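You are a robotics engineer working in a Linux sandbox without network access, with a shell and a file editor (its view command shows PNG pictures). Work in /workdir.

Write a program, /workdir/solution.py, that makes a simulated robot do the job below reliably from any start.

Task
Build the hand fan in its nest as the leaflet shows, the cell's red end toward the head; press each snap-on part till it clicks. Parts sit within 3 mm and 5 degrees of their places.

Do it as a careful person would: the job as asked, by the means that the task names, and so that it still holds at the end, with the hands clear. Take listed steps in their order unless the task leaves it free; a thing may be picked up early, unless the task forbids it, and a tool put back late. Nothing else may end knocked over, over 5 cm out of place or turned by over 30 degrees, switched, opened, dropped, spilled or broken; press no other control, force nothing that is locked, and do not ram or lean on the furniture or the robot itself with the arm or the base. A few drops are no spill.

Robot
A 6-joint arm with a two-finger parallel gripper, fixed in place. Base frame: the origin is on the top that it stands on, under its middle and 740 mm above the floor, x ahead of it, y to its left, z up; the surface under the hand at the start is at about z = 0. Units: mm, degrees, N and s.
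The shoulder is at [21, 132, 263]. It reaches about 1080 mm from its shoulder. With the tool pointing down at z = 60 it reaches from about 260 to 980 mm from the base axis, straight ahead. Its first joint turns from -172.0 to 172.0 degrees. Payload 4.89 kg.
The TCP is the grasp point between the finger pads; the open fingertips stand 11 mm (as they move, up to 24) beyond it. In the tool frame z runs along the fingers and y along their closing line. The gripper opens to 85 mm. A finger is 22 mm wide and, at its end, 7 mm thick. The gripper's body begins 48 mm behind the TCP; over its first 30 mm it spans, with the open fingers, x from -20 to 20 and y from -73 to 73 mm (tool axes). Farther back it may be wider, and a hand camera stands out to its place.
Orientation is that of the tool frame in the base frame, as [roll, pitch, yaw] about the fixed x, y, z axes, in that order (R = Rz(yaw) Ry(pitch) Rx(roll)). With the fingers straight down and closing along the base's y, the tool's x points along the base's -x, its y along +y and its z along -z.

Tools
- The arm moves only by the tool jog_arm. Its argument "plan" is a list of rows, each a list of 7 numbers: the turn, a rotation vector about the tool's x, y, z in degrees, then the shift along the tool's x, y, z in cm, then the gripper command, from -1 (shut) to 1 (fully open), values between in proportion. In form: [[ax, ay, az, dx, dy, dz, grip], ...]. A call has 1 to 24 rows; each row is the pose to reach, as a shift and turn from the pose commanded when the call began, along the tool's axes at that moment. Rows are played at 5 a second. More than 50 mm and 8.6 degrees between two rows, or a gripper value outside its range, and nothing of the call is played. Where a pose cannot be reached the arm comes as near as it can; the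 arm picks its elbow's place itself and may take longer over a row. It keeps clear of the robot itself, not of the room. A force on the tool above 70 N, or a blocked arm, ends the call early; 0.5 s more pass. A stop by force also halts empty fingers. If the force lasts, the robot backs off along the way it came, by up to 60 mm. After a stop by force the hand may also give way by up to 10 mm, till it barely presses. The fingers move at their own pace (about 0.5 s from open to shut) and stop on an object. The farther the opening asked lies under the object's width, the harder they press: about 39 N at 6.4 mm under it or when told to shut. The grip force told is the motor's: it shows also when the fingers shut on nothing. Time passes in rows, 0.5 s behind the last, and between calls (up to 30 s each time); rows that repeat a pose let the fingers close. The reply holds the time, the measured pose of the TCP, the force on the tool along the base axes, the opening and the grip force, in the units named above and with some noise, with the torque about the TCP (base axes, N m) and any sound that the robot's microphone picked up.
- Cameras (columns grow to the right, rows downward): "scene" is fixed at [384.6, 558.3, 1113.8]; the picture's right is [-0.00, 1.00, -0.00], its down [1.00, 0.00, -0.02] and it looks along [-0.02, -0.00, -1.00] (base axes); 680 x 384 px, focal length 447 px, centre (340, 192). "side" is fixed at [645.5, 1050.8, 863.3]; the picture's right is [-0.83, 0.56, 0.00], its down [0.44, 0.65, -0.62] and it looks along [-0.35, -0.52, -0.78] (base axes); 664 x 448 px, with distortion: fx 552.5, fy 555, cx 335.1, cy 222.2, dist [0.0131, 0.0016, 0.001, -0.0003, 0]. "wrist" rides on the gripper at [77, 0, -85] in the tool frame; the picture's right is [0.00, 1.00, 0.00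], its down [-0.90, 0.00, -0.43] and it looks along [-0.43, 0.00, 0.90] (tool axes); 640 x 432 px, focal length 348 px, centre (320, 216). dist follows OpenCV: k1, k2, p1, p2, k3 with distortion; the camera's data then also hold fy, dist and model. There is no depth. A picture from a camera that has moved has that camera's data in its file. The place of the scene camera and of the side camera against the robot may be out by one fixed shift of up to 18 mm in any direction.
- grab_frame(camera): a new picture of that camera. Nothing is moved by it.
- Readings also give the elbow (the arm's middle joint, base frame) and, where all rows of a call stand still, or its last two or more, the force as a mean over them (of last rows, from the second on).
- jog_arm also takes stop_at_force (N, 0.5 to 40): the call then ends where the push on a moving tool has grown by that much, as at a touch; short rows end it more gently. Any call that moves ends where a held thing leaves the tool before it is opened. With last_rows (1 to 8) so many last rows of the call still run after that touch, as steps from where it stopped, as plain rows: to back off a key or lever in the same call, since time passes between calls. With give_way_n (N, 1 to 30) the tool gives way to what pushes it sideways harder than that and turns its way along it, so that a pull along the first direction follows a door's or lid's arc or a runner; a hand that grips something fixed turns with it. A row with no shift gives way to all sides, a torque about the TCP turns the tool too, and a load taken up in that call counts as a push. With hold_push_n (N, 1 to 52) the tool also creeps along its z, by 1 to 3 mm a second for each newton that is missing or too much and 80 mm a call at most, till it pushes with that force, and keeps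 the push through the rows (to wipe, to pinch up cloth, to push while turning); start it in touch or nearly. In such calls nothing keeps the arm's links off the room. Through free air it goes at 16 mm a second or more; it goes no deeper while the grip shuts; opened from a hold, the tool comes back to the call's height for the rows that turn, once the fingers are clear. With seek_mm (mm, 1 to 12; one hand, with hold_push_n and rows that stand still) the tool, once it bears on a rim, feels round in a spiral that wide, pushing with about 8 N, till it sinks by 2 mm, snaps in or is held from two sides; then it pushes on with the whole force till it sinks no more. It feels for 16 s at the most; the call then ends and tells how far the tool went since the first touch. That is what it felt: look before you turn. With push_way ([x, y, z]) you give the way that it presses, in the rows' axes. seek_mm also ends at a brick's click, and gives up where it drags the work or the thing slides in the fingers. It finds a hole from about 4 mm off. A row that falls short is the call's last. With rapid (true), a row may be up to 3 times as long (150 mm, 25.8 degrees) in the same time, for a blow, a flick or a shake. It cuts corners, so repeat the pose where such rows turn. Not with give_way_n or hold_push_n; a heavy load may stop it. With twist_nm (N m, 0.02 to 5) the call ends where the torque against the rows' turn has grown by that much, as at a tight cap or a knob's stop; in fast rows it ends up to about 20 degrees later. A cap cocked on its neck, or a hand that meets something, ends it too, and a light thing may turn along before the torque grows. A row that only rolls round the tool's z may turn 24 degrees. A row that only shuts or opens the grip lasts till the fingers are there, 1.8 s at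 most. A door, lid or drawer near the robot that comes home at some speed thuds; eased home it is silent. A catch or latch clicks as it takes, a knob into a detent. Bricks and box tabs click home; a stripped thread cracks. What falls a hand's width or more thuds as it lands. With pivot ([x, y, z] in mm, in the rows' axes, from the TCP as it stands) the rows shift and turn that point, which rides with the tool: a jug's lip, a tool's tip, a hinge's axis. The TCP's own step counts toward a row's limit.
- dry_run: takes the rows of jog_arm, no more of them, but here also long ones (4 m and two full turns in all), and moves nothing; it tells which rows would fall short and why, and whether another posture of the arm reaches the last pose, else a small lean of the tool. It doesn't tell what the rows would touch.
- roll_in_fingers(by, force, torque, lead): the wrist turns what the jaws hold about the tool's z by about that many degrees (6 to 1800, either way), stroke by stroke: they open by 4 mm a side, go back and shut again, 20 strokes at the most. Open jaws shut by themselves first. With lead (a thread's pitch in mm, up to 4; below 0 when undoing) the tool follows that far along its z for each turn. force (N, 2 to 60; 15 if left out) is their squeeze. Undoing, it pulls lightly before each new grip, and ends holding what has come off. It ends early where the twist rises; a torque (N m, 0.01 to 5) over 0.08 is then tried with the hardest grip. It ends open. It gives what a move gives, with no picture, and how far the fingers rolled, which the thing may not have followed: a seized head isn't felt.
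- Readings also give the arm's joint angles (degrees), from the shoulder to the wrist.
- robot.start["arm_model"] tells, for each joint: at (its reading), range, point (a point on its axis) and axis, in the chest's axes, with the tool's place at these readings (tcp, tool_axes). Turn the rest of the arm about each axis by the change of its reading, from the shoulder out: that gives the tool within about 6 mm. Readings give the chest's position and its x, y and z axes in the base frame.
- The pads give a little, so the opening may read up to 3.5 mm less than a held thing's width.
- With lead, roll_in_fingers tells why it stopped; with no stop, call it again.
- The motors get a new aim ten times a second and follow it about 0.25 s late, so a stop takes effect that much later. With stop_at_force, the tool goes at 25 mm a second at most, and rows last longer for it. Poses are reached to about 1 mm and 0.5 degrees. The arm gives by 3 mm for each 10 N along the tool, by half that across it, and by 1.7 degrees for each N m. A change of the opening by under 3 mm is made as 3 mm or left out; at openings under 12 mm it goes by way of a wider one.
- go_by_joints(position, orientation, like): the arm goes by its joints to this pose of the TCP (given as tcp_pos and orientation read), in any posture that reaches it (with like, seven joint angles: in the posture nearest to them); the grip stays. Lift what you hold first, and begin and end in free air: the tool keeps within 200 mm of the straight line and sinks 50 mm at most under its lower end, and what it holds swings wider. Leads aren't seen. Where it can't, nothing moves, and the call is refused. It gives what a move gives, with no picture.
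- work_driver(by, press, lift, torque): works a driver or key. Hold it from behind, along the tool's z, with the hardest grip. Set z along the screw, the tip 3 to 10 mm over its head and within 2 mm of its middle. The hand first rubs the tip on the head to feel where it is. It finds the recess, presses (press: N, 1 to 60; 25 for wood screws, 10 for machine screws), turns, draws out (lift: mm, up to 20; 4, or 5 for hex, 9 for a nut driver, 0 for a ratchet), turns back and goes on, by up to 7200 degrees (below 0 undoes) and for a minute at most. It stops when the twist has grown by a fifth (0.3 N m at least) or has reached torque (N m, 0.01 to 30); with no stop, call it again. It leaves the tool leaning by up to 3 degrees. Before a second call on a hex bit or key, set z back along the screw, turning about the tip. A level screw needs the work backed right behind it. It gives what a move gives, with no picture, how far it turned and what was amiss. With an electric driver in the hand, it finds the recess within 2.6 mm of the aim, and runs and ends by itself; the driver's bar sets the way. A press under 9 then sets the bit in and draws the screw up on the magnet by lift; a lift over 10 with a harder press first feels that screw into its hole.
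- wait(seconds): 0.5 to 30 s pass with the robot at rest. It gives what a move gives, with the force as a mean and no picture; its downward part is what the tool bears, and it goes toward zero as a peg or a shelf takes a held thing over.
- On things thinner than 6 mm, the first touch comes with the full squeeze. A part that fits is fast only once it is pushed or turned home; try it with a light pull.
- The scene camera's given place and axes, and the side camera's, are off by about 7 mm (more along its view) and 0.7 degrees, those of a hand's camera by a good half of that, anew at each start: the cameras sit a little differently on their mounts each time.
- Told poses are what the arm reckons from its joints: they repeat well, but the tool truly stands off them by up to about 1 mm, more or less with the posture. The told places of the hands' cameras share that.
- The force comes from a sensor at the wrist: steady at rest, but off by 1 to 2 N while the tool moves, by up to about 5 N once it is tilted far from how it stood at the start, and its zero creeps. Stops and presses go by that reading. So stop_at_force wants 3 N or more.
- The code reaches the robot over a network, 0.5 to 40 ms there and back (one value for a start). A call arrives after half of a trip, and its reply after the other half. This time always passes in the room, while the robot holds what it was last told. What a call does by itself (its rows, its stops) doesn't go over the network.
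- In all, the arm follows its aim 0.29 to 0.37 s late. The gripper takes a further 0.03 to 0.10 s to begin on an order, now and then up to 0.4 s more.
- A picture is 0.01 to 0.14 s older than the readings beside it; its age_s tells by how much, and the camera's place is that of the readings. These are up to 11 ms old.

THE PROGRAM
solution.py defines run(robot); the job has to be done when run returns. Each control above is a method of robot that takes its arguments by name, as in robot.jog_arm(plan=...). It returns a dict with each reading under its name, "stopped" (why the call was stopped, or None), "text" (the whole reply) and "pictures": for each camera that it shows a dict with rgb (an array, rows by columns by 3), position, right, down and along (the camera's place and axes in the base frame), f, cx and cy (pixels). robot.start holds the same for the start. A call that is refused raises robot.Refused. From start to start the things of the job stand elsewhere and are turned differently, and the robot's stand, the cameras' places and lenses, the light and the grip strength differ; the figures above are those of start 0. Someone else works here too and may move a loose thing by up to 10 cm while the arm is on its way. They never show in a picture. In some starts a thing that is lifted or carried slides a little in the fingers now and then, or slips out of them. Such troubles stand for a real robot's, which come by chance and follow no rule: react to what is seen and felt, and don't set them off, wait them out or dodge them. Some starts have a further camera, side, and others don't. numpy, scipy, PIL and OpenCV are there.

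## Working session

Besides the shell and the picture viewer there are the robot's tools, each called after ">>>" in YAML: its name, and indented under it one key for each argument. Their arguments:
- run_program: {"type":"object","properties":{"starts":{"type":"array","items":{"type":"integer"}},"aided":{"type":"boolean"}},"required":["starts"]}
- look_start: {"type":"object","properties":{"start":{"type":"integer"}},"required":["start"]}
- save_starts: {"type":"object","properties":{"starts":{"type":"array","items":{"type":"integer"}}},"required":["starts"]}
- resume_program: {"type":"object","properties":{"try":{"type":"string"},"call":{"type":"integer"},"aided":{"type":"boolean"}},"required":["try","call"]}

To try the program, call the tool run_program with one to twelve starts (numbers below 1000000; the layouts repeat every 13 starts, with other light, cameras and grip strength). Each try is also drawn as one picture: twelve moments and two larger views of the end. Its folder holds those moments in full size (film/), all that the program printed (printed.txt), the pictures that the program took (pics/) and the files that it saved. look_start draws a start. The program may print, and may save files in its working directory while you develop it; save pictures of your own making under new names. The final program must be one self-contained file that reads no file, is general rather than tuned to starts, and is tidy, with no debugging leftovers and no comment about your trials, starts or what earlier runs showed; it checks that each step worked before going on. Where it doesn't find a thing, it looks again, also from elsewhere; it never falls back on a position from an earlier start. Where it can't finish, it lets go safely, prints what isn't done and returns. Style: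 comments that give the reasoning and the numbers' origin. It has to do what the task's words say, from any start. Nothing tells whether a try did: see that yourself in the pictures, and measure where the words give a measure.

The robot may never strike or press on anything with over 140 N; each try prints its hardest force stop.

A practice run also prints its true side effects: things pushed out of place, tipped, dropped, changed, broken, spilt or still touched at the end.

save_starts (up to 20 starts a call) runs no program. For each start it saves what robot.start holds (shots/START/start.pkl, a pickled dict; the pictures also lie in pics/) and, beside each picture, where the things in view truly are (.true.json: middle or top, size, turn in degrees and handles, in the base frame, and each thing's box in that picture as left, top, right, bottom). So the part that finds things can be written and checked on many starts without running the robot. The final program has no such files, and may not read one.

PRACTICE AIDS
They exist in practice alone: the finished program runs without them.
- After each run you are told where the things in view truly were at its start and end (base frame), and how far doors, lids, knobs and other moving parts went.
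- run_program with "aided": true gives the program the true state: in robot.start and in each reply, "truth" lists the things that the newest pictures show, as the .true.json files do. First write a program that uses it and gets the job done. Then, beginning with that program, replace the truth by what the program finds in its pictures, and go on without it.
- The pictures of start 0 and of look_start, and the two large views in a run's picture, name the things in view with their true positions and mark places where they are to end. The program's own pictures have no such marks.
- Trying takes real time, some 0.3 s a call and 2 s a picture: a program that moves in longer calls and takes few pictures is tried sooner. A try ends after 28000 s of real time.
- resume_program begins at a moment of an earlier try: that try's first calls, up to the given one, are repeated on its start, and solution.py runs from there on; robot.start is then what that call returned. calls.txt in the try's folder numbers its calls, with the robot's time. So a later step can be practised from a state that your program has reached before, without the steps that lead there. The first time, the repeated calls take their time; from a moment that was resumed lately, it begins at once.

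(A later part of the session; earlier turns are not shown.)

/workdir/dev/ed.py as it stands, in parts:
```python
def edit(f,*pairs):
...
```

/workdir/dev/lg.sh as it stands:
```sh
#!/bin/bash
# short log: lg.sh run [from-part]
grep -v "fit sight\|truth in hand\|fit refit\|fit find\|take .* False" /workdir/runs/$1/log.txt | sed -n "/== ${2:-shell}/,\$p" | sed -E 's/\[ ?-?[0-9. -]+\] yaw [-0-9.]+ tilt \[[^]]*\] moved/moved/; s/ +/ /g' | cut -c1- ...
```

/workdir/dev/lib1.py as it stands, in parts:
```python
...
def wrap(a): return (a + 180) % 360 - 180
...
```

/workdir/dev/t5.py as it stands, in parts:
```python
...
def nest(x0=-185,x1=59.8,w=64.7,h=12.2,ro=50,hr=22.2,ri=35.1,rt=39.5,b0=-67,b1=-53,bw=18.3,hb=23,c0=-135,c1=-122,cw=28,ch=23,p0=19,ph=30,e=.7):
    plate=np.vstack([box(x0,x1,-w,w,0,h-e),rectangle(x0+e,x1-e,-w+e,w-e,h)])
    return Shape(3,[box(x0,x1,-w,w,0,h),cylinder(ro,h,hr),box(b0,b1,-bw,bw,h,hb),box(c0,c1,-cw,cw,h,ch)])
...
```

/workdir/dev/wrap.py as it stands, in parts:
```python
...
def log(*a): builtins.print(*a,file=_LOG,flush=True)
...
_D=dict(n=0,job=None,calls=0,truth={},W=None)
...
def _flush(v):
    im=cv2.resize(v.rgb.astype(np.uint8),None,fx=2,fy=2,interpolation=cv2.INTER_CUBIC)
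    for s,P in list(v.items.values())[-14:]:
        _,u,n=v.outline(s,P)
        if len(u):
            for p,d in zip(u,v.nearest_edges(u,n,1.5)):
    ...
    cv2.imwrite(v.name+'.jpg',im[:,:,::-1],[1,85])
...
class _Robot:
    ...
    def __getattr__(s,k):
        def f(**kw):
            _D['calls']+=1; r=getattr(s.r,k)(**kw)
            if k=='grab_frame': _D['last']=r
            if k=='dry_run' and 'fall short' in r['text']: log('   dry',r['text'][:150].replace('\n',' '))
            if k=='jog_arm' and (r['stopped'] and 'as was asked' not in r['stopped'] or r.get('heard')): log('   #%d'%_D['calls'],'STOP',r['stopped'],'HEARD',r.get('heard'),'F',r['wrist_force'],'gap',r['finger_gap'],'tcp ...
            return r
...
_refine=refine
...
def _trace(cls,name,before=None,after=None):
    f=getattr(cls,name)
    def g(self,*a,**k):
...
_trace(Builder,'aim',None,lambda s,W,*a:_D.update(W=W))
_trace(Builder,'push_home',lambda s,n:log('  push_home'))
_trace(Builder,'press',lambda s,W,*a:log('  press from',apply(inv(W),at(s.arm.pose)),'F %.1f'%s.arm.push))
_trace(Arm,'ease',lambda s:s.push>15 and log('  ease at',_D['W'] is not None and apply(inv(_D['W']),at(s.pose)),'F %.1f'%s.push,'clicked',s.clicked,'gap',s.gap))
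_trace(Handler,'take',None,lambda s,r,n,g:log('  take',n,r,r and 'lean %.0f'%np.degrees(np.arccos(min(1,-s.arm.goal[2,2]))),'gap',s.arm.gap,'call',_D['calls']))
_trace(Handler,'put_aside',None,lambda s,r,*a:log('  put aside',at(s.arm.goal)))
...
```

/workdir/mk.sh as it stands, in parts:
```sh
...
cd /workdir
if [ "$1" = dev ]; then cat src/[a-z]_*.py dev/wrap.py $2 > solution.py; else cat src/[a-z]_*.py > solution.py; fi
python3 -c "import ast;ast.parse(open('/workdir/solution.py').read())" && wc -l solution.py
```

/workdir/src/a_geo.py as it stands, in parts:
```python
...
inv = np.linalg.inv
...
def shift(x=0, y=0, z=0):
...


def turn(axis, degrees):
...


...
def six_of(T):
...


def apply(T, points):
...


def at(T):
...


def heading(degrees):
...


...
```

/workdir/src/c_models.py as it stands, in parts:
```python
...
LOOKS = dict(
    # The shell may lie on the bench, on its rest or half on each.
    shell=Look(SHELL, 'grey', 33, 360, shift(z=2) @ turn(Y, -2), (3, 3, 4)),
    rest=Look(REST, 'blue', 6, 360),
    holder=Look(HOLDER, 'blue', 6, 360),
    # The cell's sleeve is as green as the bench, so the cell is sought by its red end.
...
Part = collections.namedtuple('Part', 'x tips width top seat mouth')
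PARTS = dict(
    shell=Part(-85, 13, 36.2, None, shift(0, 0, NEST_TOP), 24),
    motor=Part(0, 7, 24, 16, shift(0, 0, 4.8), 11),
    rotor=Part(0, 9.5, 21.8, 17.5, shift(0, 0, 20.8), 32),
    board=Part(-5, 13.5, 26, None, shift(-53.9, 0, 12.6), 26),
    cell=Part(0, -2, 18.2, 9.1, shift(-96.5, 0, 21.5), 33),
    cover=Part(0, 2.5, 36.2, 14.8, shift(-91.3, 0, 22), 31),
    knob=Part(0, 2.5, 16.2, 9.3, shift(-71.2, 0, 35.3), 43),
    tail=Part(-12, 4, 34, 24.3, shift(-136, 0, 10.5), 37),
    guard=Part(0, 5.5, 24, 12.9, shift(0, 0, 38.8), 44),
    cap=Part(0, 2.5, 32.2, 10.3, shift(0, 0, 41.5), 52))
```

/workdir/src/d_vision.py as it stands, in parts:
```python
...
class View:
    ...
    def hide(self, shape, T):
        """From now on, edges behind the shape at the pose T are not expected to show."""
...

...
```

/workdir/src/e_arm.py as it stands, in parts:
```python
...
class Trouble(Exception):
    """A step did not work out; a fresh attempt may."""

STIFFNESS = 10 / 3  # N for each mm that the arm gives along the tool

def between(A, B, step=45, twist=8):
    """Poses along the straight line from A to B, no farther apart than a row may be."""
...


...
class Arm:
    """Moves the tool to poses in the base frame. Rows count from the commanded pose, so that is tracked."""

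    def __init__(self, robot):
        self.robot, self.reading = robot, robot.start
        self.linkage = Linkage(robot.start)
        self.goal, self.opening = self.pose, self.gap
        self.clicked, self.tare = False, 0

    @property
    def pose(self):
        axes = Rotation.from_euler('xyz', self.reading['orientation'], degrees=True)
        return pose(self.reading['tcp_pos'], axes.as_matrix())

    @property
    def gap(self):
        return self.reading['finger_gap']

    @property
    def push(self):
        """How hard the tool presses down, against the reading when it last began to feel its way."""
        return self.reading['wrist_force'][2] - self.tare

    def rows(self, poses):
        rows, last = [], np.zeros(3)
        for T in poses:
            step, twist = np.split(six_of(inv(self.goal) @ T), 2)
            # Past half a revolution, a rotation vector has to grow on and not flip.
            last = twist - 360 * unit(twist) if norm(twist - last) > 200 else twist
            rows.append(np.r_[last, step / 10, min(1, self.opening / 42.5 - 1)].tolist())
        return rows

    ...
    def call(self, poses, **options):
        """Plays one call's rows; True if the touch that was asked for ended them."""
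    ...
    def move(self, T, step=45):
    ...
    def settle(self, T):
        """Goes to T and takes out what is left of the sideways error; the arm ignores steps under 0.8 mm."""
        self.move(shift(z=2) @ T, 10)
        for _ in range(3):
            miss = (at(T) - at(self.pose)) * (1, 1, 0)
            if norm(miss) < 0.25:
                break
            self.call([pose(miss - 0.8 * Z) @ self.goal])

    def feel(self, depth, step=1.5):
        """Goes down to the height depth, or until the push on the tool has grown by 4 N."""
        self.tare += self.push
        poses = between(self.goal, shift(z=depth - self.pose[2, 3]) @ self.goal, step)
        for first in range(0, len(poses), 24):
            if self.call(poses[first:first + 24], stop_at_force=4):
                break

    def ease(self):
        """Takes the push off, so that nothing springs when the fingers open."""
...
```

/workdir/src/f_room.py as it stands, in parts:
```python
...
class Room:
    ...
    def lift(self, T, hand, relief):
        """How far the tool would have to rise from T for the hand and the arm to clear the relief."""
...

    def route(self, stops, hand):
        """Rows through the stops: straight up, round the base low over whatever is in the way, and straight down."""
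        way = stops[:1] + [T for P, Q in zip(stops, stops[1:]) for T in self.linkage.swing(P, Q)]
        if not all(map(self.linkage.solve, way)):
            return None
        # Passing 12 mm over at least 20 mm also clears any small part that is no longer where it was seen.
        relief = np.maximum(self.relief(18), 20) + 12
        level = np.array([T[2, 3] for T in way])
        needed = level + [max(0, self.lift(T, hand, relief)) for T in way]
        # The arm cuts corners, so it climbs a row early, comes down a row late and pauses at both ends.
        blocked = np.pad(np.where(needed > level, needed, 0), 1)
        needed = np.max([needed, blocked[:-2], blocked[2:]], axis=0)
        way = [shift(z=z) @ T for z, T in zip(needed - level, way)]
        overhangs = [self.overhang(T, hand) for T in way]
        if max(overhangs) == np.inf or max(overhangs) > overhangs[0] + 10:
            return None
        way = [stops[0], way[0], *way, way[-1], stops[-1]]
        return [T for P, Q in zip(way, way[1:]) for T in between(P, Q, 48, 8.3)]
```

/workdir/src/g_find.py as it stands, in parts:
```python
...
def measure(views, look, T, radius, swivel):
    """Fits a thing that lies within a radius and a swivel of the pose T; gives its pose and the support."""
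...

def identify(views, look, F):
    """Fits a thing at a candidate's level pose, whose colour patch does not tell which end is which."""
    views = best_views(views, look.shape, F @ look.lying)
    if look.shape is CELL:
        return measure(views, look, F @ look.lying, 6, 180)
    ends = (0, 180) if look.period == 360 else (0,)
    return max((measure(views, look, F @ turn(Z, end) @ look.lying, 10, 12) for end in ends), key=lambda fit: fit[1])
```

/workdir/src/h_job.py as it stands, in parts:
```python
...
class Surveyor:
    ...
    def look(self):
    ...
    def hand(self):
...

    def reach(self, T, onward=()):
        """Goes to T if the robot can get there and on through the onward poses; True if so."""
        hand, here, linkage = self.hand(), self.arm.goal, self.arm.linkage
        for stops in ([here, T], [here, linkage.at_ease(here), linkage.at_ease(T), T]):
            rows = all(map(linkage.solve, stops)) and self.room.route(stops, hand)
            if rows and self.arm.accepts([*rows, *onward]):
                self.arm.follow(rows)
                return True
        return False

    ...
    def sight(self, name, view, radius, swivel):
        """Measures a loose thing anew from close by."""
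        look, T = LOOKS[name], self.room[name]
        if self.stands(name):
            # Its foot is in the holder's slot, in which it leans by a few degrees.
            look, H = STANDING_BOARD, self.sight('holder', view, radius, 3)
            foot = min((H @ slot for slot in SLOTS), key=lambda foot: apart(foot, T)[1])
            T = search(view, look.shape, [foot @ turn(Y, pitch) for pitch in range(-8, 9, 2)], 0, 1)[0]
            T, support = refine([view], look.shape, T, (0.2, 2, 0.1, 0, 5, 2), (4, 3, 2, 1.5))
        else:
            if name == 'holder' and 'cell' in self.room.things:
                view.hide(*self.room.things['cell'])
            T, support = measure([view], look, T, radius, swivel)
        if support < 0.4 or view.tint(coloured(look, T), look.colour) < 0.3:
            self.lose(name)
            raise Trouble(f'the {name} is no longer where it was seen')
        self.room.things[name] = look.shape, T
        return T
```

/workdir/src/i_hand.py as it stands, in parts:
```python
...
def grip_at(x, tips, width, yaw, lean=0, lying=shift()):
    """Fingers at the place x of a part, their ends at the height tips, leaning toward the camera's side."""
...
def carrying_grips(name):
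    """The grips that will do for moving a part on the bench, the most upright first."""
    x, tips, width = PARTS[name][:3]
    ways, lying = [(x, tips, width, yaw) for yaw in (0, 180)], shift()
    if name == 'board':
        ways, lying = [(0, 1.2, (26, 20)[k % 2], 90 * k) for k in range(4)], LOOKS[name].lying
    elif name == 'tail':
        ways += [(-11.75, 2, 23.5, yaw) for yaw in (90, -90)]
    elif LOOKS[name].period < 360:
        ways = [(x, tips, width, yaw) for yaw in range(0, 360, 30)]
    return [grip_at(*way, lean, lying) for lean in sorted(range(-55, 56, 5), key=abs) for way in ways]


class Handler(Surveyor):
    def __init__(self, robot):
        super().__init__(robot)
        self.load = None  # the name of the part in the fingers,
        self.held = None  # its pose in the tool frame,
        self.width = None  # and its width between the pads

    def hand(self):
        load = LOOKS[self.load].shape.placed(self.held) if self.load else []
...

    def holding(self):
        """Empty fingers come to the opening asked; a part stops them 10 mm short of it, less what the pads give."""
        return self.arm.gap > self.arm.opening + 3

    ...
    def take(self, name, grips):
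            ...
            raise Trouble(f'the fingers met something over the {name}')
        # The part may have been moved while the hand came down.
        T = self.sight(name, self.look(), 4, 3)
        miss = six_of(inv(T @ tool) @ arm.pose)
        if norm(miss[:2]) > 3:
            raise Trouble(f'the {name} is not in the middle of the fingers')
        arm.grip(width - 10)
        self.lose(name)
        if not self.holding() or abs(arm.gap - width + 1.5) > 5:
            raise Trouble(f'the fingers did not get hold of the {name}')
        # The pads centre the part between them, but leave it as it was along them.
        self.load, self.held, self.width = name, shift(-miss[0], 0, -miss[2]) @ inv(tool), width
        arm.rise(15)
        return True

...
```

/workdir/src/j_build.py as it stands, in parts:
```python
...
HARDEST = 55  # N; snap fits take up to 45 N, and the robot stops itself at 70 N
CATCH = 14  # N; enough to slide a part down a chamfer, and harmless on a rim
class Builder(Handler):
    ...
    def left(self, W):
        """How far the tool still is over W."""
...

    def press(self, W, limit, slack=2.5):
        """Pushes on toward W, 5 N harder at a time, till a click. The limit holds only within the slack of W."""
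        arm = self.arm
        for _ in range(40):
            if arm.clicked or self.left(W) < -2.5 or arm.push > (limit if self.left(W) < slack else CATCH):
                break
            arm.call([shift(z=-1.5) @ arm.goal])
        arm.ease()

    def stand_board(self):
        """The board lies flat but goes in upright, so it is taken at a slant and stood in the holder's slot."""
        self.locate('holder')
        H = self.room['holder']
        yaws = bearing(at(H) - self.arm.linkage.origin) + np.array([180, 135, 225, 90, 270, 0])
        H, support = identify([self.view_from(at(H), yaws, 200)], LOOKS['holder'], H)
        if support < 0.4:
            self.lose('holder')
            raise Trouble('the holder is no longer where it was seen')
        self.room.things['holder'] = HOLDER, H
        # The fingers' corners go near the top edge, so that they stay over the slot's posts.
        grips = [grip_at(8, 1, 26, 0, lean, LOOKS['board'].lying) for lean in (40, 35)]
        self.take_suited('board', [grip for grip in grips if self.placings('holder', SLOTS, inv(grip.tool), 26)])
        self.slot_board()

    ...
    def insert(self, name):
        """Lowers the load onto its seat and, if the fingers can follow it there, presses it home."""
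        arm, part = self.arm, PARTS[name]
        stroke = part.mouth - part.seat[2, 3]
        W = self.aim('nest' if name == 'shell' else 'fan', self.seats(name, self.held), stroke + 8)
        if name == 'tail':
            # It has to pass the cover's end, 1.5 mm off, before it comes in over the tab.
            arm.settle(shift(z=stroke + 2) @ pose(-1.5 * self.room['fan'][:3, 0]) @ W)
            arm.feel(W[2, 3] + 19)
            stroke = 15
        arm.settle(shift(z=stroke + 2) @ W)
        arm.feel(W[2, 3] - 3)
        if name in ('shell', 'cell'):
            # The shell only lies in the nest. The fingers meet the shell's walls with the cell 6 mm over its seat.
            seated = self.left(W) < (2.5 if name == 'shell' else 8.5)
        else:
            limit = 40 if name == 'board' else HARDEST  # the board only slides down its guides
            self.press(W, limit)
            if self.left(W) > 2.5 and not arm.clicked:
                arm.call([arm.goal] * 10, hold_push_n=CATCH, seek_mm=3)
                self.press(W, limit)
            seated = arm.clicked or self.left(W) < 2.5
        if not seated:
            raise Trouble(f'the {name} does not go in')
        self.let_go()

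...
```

View /workdir/dev/m1.png

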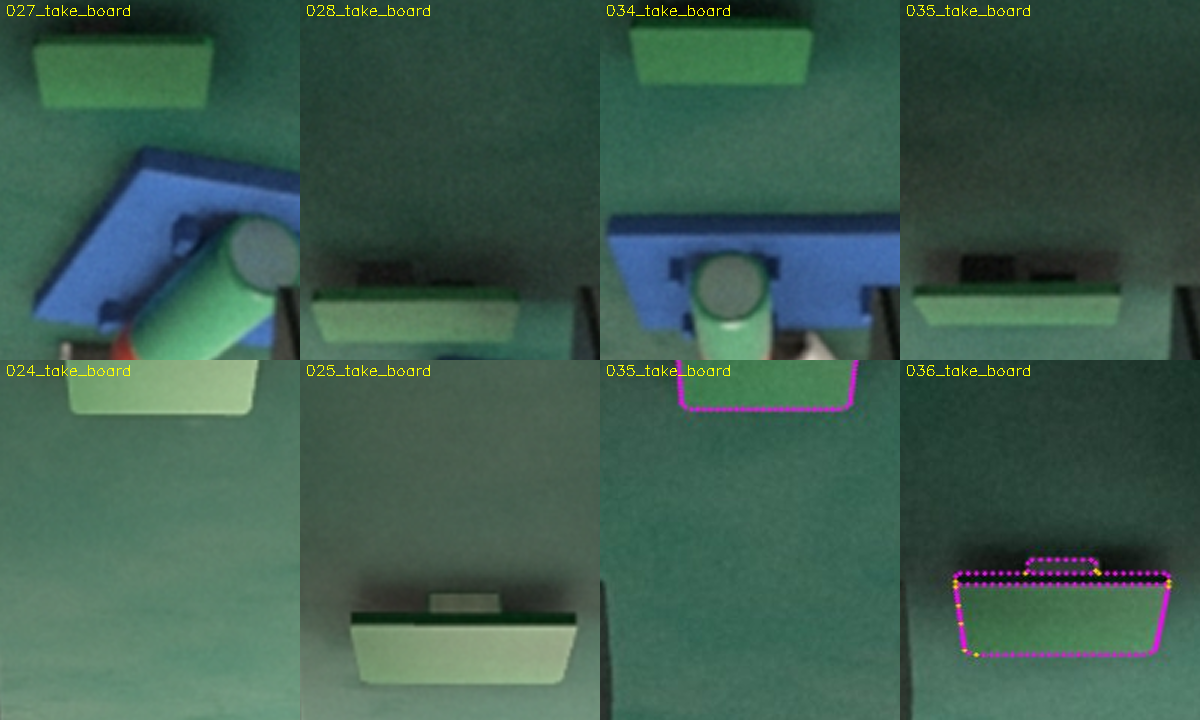

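```bash
cd /workdir && python3 - <<'E'
import sys; sys.path.insert(0,'/workdir/dev')
from ed import edit
edit('src/c_models.py',
("Part(0, 7, 24, 16,","Part(0, 7, 23.9, 16,"),("Part(0, 9.5, 21.8,","Part(0, 9.5, 21.6,"),("Part(0, 2.5, 16.2,","Part(0, 2.5, 15.8,"),("Part(-12, 4, 34,","Part(-12, 4, 34.4,"),("Part(0, 2.5, 32.2,","Part(0, 2.5, 31.8,"))
edit('src/g_find.py',
("def identify(views, look, F):","""def end_for_end(look, T):
    corners = apply(T, look.shape.corners)
    middle = pose(corners.mean(0) * 0 + apply(T, (look.shape.corners.min(0) + look.shape.corners.max(0)) / 2))
    return middle @ turn(Z, 180) @ inv(middle) @ T


def identify(views, look, F):""".replace("    corners = apply(T, look.shape.corners)\n","").replace("corners.mean(0) * 0 + ","")),
(("    ends = (0, 180) if",None),"""    ends = [F @ look.lying, end_for_end(look, F @ look.lying)][:1 + (look.period == 360)]
    return max((measure(views, look, T, 10, 12) for T in ends), key=lambda fit: fit[1])
"""))
edit('src/h_job.py',
("""            T, support = measure([view], look, T, radius, swivel)
""","""            T, support = measure([view], look, T, radius, swivel)
            if name in ('board', 'cover'):
                # From far above, their two ends look much the same.
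                other, better = measure([view], look, end_for_end(look, T), 4, 3)
                if better > max(0.6, support + 0.1):
                    self.room.things[name] = look.shape, other
                    raise Trouble(f'the {name} lies the other way round')
"""),
("self.room.route(stops, hand)","self.room.route(stops, hand, self.pace())"),
("    def reach(self, T","""    def pace(self):
        return 1

    def reach(self, T"""))
edit('src/f_room.py',
("def route(self, stops, hand):","def route(self, stops, hand, pace):"),
("""        level = np.array([T[2, 3] for T in way])
        needed = level + [max(0, self.lift(T, hand, relief)) for T in way]
""","""        level = min(T[2, 3] for T in stops)
        way = [shift(z=level - T[2, 3]) @ T for T in way] if pace < 1 else way
        if not all(map(self.linkage.solve, way)):
            return None
        level = np.array([T[2, 3] for T in way])
        needed = level + [max(0, self.lift(T, hand, relief)) for T in way]
"""),
("between(P, Q, 48, 8.3)","between(P, Q, 48 * pace, 8.3 * pace ** 0.5)"))
edit('src/e_arm.py',
("self.clicked, self.tare = False, 0","self.clicked, self.tare = False, np.zeros(3)"),
(("    @property\n    def push","    def rows"),'''    @property
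    def force(self):
        """The force on the tool, against the reading when it last began to feel its way."""
        return self.reading['wrist_force'] - self.tare

    @property
    def push(self):
        return self.force[2]

'''),
("self.tare += self.push","self.tare += self.force"),
("""        self.move(shift(z=2) @ T, 10)
""","""        self.move(shift(z=2) @ T, 10)
        self.tare += self.force
"""),
("STIFFNESS = 10 / 3  # N for each mm that the arm gives along the tool","STIFFNESS = 10 / 3  # N for each mm that the arm gives along the tool; twice that across it"))
edit('src/i_hand.py',
("    def holding(self):","""    def pace(self):
        \"\"\"Parts are carried at 100 mm a second, so that one that slips out is not flung.\"\"\"
        return 0.42 if self.load else 1

    def holding(self):"""),
("abs(arm.gap - width + 1.5) > 5","not -(8 if name == 'shell' else 3.5) < arm.gap - width < 1.2"))
edit('src/j_build.py',
(("    def press(self","    def stand_board"),'''    def press(self, W, limit, slack=2.5, past=2.5):
        """Goes down to W and past it in steps of 1.5 mm, or 5 N, till a click. The limit holds within the slack of W."""
        arm = self.arm
        for _ in range(60):
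            if arm.clicked or self.left(W) < -past or arm.push > (limit if self.left(W) < slack else CATCH):
                break
            # The hand gives way to side forces, so that a chamfer can lead the part; while free, it keeps over W.
            x, y, _ = 0.7 * (arm.force / (2 * STIFFNESS) + (at(W) - at(arm.pose)) * (arm.push < 3))
            arm.call([shift(x, y, -1.5) @ arm.goal])
        arm.ease()

    def probe(self, W, limit):
        """Presses toward W; where the part catches, it is lifted and tried a little to each side. True once it is in."""
        arm = self.arm
        for x, y, _ in [(0, 0, 0)] + [r * heading(a) for r in (0.6, 1.2) for a in (0, 180, 90, 270, 45, 225, 135, 315)]:
            aside = pose(self.room['fan'][:3, :3] @ (x, y, 0)) @ W
            if x or y:
                arm.settle(shift(z=self.left(W) + 2.5) @ aside)
            self.press(aside, limit)
            if arm.clicked or self.left(W) < 2.5:
                return True
        return False

'''),
(("        if name == 'tail':","        if not seated:"),'''        if name == 'tail':
            # It has to pass the handle's end, 1.5 mm off, before it comes in over the tab.
            outboard = pose(-1.5 * self.room['fan'][:3, 0]) @ W
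            arm.settle(shift(z=stroke + 2) @ outboard)
            self.press(outboard, CATCH, past=-15.5)
            arm.call([pose(at(W) - at(outboard)) @ arm.goal])
        else:
            arm.settle(shift(z=stroke + 2) @ W)
        if name in ('shell', 'cell'):
            # The shell only lies in the nest. The fingers meet the shell's walls with the cell 6 mm over its seat.
            self.press(W, 4, 8.5)
            seated = self.left(W) < (2.5 if name == 'shell' else 8.5)
        else:
            seated = self.probe(W, 40 if name == 'board' else HARDEST)  # the board only slides down its guides
'''))
edit('dev/wrap.py',
("_trace(Builder,'press',lambda s,W,*a:log('  press from',apply(inv(W),at(s.arm.pose)),'F %.1f'%s.arm.push))",
'''def _press0(s,W,*a): _D['steps']=[]; _D['PW']=W
def _call1(s,r,*a):
    if _D.get('steps') is not None:
        j=_D['job']; R=j.room['fan' if 'fan' in j.room.things else 'nest'][:3,:3]; d=(at(s.pose)-at(_D['W']))@R; F=s.force@R
        _D['steps'].append((F[2],'%.1f(%.1f,%.1f)'%(d[2],d[0],d[1])+('F%.0f,%.0f,%.0f'%(F[2],F[0],F[1]) if F[2]>2.5 else '')))
def _ease0(s):
    S=_D.get('steps')
    if S:
        k=next((i for i,x in enumerate(S) if x[0]>2.5),len(S)); S=[x[1] for x in S[max(0,k-1):]]
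        log('  press',' '.join(S if len(S)<9 else S[:5]+['..']+S[-3:]),'CLICK'*s.clicked,'gap',s.gap)
    _D['steps']=None
def _letgo0(s):
    n=s.load
    if s.arm.clicked:
        s.arm.ease(); v=s.look(); sh=LOOKS[n].shape
        T,a=_refine([v],sh,v.hand@s.held,(1.5,.5,.15,.3,.5,1),(5,3,2,1.5),v.hand@shift(z=20)); v.hide(sh,T)
        S,b=_refine([v],*s.room.things['fan'],(1.5,1.5,.7,.5,.5,1),(5,3,2,1.5)); v.items.update(a=(sh,T),b=(s.room.things['fan'][0],S)); _flush(v)
        log('  BIAS',n,apply(inv(S@PARTS[n].seat),at(T)),'fan moved',six_of(inv(s.room['fan'])@S)[:3],'%.2f %.2f'%(a,b))
_trace(Builder,'press',_press0); _trace(Arm,'call',None,_call1); _trace(Handler,'let_go',_letgo0)'''),
(("_trace(Arm,'ease'","_trace(Handler,'take'"),"_trace(Arm,'ease',_ease0)\n"),
("and 'as was asked' not in r['stopped'] or r.get('heard'))","and 'as was asked' not in r['stopped'] or r.get('heard') not in (None,'snap'))"),
("_trace(Builder,'push_home',lambda s,n:log('  push_home'))","_trace(Builder,'push_home',lambda s,n:(log('  push_home'),_D.update(W=s.room['fan']@PARTS[n].seat@grip_at(PARTS[n].x,PARTS[n].top,0,180).tool)))"))
edit('src/j_build.py',("self.press(W, 4, 8.5)","self.press(W, 4, 8.5)"))
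E
sed -i 's/take .\* False"/take .* False\\|fit in_hand.*sup 0.[6-9]\\|take .* True lean [0-5] "/' dev/lg.sh; ./mk.sh dev
```

```text
1548 solution.py
```

>>> run_program:
  starts: [14,15,16,17,18,19]
  aided: true

```text
start 14: the program ran to its end; ended at 696 s after 591 calls; force stops 0; side effects: none; picture: runs/031_start14/film.png
truly, at the start (base frame, mm): rear shell middle [405.0, -42.0, 23.0], turned -69.0 degrees; circuit board middle [777.0, -448.0, 3.0], turned 113.0 degrees; fan motor middle [352.0, 98.0, 12.0], turned -170.0 degrees; small rotor middle [198.0, 54.0, 8.0], turned 135.0 degrees; battery cell middle [653.0, -418.0, 15.0], turned -57.0 degrees; handle cover middle [681.0, -296.0, 10.0], turned -121.0 degrees; speed knob middle [839.0, -423.0, 5.0], turned -144.0 degrees; tail loop middle [380.0, -298.0, 12.0], turned -138.0 degrees; front guard middle [426.0, -411.0, 6.0], turned 59.0 degrees; hub cap middle [747.0, -210.0, 5.0], turned -102.0 degrees; shell rest middle [404.0, -108.0, 8.0], turned -15.0 degrees; hand fan leaflet middle [787.0, 7.0, 133.0], turned -46.0 degrees
truly, at the end (base frame, mm): rear shell middle [589.0, -189.0, 33.0], turned -45.0 degrees; circuit board middle [582.0, -195.0, 35.0], turned -45.0 degrees; fan motor middle [622.0, -155.0, 29.0], turned 56.0 degrees; small rotor middle [623.0, -155.0, 41.0], turned -32.0 degrees; battery cell middle [554.0, -224.0, 33.0], turned -45.0 degrees; handle cover middle [558.0, -219.0, 45.0], turned -45.0 degrees; speed knob middle [572.0, -205.0, 54.0], turned 81.0 degrees; tail loop middle [518.0, -259.0, 35.0], turned -45.0 degrees; front guard middle [622.0, -155.0, 57.0], turned -76.0 degrees; hub cap middle [622.0, -155.0, 60.0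], turned 123.0 degrees; hand fan leaflet middle [787.0, 7.0, 133.0], turned -46.0 degrees; shell rest middle [404.0, -108.0, 8.0], turned -15.0 degrees; cell holder middle [641.0, -399.0, 7.0], turned -57.0 degrees
The fan is built.

start 15: the program ran to its end; ended at 632 s after 492 calls; force stops 0; side effects: none; picture: runs/031_start15/film.png
truly, at the start (base frame, mm): rear shell middle [316.0, 385.0, 23.0], turned -162.0 degrees; circuit board middle [346.0, 723.0, 3.0], turned -71.0 degrees; fan motor middle [474.0, 203.0, 12.0], turned 19.0 degrees; small rotor middle [242.0, 206.0, 8.0], turned 116.0 degrees; battery cell middle [278.0, 683.0, 15.0], turned 90.0 degrees; handle cover middle [174.0, 667.0, 10.0], turned -77.0 degrees; speed knob middle [91.0, 616.0, 5.0], turned -36.0 degrees; tail loop middle [124.0, 188.0, 12.0], turned -83.0 degrees; front guard middle [38.0, 772.0, 7.0], turned -161.0 degrees; hub cap middle [184.0, 802.0, 5.0], turned 7.0 degrees
truly, at the end (base frame, mm): rear shell middle [166.0, 500.0, 33.0], turned 90.0 degrees; circuit board middle [175.0, 501.0, 35.0], turned 90.0 degrees; fan motor middle [118.0, 500.0, 29.0], turned -11.0 degrees; small rotor middle [117.0, 501.0, 41.0], turned 61.0 degrees; battery cell middle [215.0, 500.0, 34.0], turned 90.0 degrees; handle cover middle [209.0, 500.0, 45.0], turned 89.0 degrees; speed knob middle [189.0, 500.0, 54.0], turned -37.0 degrees; tail loop middle [265.0, 500.0, 36.0], turned 89.0 degrees; front guard middle [118.0, 500.0, 57.0], turned -162.0 degrees; hub cap middle [118.0, 500.0, 60.0], turned 6.0 degrees; hand fan leaflet middle [-63.0, 453.0, 133.0], turned 84.0 degrees; shell rest middle [197.0, 330.0, 8.0], turned 90.0 degrees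; cell holder middle [278.0, 660.0, 7.0], turned 90.0 degrees
board: the board lies the other way round
The fan is built.

start 16: the program ran to its end; ended at 566 s after 414 calls; force stops 0; side effects: none; picture: runs/031_start16/film.png
truly, at the start (base frame, mm): rear shell middle [249.0, -405.0, 26.0], turned -40.0 degrees; circuit board middle [172.0, -837.0, 3.0], turned -90.0 degrees; fan motor middle [323.0, -218.0, 12.0], turned 59.0 degrees; small rotor middle [274.0, -110.0, 8.0], turned 131.0 degrees; battery cell middle [171.0, -677.0, 15.0], turned -104.0 degrees; handle cover middle [332.0, -647.0, 10.0], turned 74.0 degrees; speed knob middle [434.0, -714.0, 5.0], turned -39.0 degrees; tail loop middle [190.0, -144.0, 12.0], turned -155.0 degrees; front guard middle [372.0, -800.0, 6.0], turned 98.0 degrees; hub cap middle [273.0, -831.0, 5.0], turned -145.0 degrees; shell rest middle [301.0, -330.0, 8.0], turned -90.0 degrees; cell holder middle [177.0, -655.0, 7.0], turned -104.0 degrees; hand fan leaflet middle [560.0, -440.0, 133.0], turned -84.0 degrees
truly, at the end (base frame, mm): rear shell middle [332.0, -500.0, 33.0], turned -90.0 degrees; circuit board middle [324.0, -500.0, 35.0], turned -90.0 degrees; fan motor middle [380.0, -500.0, 29.0], turned -123.0 degrees; small rotor middle [381.0, -499.0, 41.0], turned -32.0 degrees; battery cell middle [283.0, -500.0, 33.0], turned -90.0 degrees; handle cover middle [289.0, -500.0, 45.0], turned -90.0 degrees; speed knob middle [467.0, -637.0, 8.0], turned 5.0 degrees; tail loop middle [190.0, -144.0, 12.0], turned -155.0 degrees; front guard middle [372.0, -800.0, 6.0], turned 98.0 degrees; hub cap middle [273.0, -831.0, 5.0], turned -145.0 degrees; hand fan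 leaflet middle [561.0, -440.0, 133.0], turned -84.0 degrees; cell holder middle [177.0, -655.0, 7.0], turned -104.0 degrees; shell rest middle [301.0, -330.0, 8.0], turned -90.0 degrees
board: the board missed the slot of the holder
knob: stopped in row 19: the held thing left the tool; the commanded pose is now the measured one
knob: the knob is no longer where it was seen
knob: the knob is no longer where it was seen
knob: the fingers did not get hold of the knob
knob: the knob is no longer where it was seen
knob: the knob is no longer where it was seen
knob: the knob is no longer where it was seen
knob: the knob is no longer where it was seen
Stopped: the knob could not be fitted. Not fitted: knob, tail, guard, cap.

start 17: the program ran to its end; ended at 996 s after 678 calls; force stops 0; side effects: none; picture: runs/031_start17/film.png
truly, at the start (base frame, mm): rear shell middle [179.0, 393.0, 24.0], turned 85.0 degrees; circuit board middle [231.0, 768.0, 3.0], turned 88.0 degrees; fan motor middle [422.0, 623.0, 12.0], turned -30.0 degrees; small rotor middle [168.0, 267.0, 8.0], turned 84.0 degrees; battery cell middle [345.0, 734.0, 15.0], turned 97.0 degrees; handle cover middle [132.0, 698.0, 10.0], turned 98.0 degrees; speed knob middle [398.0, 843.0, 5.0], turned -32.0 degrees; tail loop middle [400.0, 307.0, 12.0], turned -49.0 degrees; front guard middle [148.0, 858.0, 7.0], turned 176.0 degrees; hub cap middle [480.0, 600.0, 5.0], turned 44.0 degrees; shell rest middle [246.0, 396.0, 8.0], turned 96.0 degrees
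truly, at the end (base frame, mm): rear shell middle [217.0, 550.0, 33.0], turned 90.0 degrees; circuit board middle [231.0, 768.0, 3.0], turned 88.0 degrees; fan motor middle [170.0, 550.0, 29.0], turned -30.0 degrees; small rotor middle [173.0, 525.0, 59.0], turned 59.0 degrees; battery cell middle [345.0, 734.0, 15.0], turned 97.0 degrees; handle cover middle [132.0, 698.0, 10.0], turned 98.0 degrees; speed knob middle [398.0, 843.0, 5.0], turned -32.0 degrees; tail loop middle [400.0, 307.0, 12.0], turned -49.0 degrees; front guard middle [148.0, 858.0, 7.0], turned 176.0 degrees; hub cap middle [480.0, 600.0, 5.0], turned 44.0 degrees; cell holder middle [348.0, 712.0, 7.0], turned 97.0 degrees
shell: the shell has slipped in the fingers
rotor: stopped in row 21: the held thing left the tool; the commanded pose is now the measured one
rotor: the rotor is not to be seen
rotor: the rotor is not to be seen
rotor: the rotor is not to be seen
rotor: the rotor is not to be seen
rotor: the rotor is not to be seen
rotor: the rotor is not to be seen
rotor: the rotor is not to be seen
Stopped: the rotor could not be fitted. Not fitted: rotor, board, cell, cover, knob, tail, guard, cap.

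start 18: the program ran to its end; ended at 963 s after 898 calls; force stops 0; side effects: none; picture: runs/031_start18/film.png
truly, at the start (base frame, mm): rear shell middle [112.0, 382.0, 24.0], turned 89.0 degrees; circuit board middle [143.0, 862.0, 3.0], turned 144.0 degrees; fan motor middle [361.0, 528.0, 12.0], turned -139.0 degrees; small rotor middle [386.0, 437.0, 8.0], turned 120.0 degrees; battery cell middle [286.0, 759.0, 15.0], turned 97.0 degrees; handle cover middle [237.0, 915.0, 10.0], turned 9.0 degrees; speed knob middle [203.0, 706.0, 5.0], turned -162.0 degrees; tail loop middle [238.0, 182.0, 12.0], turned -83.0 degrees; front guard middle [97.0, 707.0, 7.0], turned -23.0 degrees; hub cap middle [416.0, 703.0, 5.0], turned 179.0 degrees; shell rest middle [201.0, 351.0, 8.0], turned 93.0 degrees; cell holder middle [289.0, 737.0, 7.0], turned 97.0 degrees
truly, at the end (base frame, mm): rear shell middle [167.0, 550.0, 33.0], turned 90.0 degrees; circuit board middle [176.0, 550.0, 35.0], turned 90.0 degrees; fan motor middle [120.0, 550.0, 29.0], turned -139.0 degrees; small rotor middle [119.0, 551.0, 41.0], turned 49.0 degrees; battery cell middle [217.0, 550.0, 33.0], turned 91.0 degrees; handle cover middle [211.0, 550.0, 45.0], turned 90.0 degrees; speed knob middle [191.0, 550.0, 54.0], turned -162.0 degrees; tail loop middle [267.0, 550.0, 36.0], turned 89.0 degrees; front guard middle [120.0, 550.0, 57.0], turned -30.0 degrees; hub cap middle [120.0, 550.0, 60.0], turned 179.0 degrees; hand fan leaflet middle [-98.0, 471.0, 133.0], turned 92.0 degrees; shell rest middle [201.0, 351.0, 8.0], turned 93.0 degrees; cell holder middle [289.0, 737.0, 7.0], turned 97.0 degrees
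tail: stopped in row 19: the held thing left the tool; the commanded pose is now the measured one
guard: the guard does not go in
guard: the guard does not go in
The fan is built.

start 19: the program ran to its end; ended at 644 s after 519 calls; force stops 0; side effects: none; picture: runs/031_start19/film.png
truly, at the start (base frame, mm): rear shell middle [379.0, 543.0, 22.0], turned -60.0 degrees; circuit board middle [418.0, 398.0, 3.0], turned 79.0 degrees; fan motor middle [113.0, 437.0, 12.0], turned -13.0 degrees; small rotor middle [437.0, 321.0, 8.0], turned 3.0 degrees; battery cell middle [389.0, 730.0, 15.0], turned 55.0 degrees; handle cover middle [154.0, 691.0, 10.0], turned 67.0 degrees; speed knob middle [235.0, 682.0, 5.0], turned -47.0 degrees; tail loop middle [315.0, 144.0, 12.0], turned -17.0 degrees; front guard middle [211.0, 826.0, 6.0], turned -21.0 degrees; hub cap middle [514.0, 880.0, 5.0], turned -56.0 degrees; shell rest middle [249.0, 380.0, 8.0], turned 90.0 degrees
truly, at the end (base frame, mm): rear shell middle [217.0, 550.0, 33.0], turned 90.0 degrees; circuit board middle [226.0, 549.0, 35.0], turned 90.0 degrees; fan motor middle [170.0, 550.0, 29.0], turned -13.0 degrees; small rotor middle [170.0, 551.0, 41.0], turned 4.0 degrees; battery cell middle [267.0, 550.0, 34.0], turned 90.0 degrees; handle cover middle [261.0, 550.0, 45.0], turned 90.0 degrees; speed knob middle [241.0, 550.0, 54.0], turned -46.0 degrees; tail loop middle [317.0, 550.0, 35.0], turned 90.0 degrees; front guard middle [170.0, 550.0, 57.0], turned -21.0 degrees; hub cap middle [170.0, 550.0, 60.0], turned -56.0 degrees; hand fan leaflet middle [-32.0, 546.0, 133.0], turned 88.0 degrees; shell rest middle [249.0, 380.0, 8.0], turned 90.0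 degrees; cell holder middle [376.0, 711.0, 7.0], turned 55.0 degrees
cell: stopped in row 1: the held thing left the tool; the commanded pose is now the measured one
The fan is built.
```

```bash
cd /workdir && ls && cat mk.sh && wc -l src/*.py && cat dev/lg.sh
```

```text
dev
mk.sh
old
pics
runs
shots
solution.py
src
start0
#!/bin/bash
# mk.sh [dev]  -> solution.py
cd /workdir
if [ "$1" = dev ]; then cat src/[a-z]_*.py dev/wrap.py $2 > solution.py; else cat src/[a-z]_*.py > solution.py; fi
python3 -c "import ast;ast.parse(open('/workdir/solution.py').read())" && wc -l solution.py
   75 src/a_geo.py
   94 src/b_shape.py
   95 src/c_models.py
  209 src/d_vision.py
  194 src/e_arm.py
  112 src/f_room.py
   99 src/g_find.py
  193 src/h_job.py
  160 src/i_hand.py
  213 src/j_build.py
 1444 total
#!/bin/bash
# short log: lg.sh run [from-part]
grep -v "fit sight\|truth in hand\|fit refit\|fit find\|take .* False\|fit in_hand.*sup 0.[6-9]\|take .* True lean [0-5] " /workdir/runs/$1/log.txt | sed -n "/== ${2:-shell}/,\$p" | sed -E 's/\[ ?-?[0-9. -]+\] yaw [-0-9.]+ tilt \[[^]]*\] moved/moved/; s/ +/ /g' | cut -c1-${3:-150}
```

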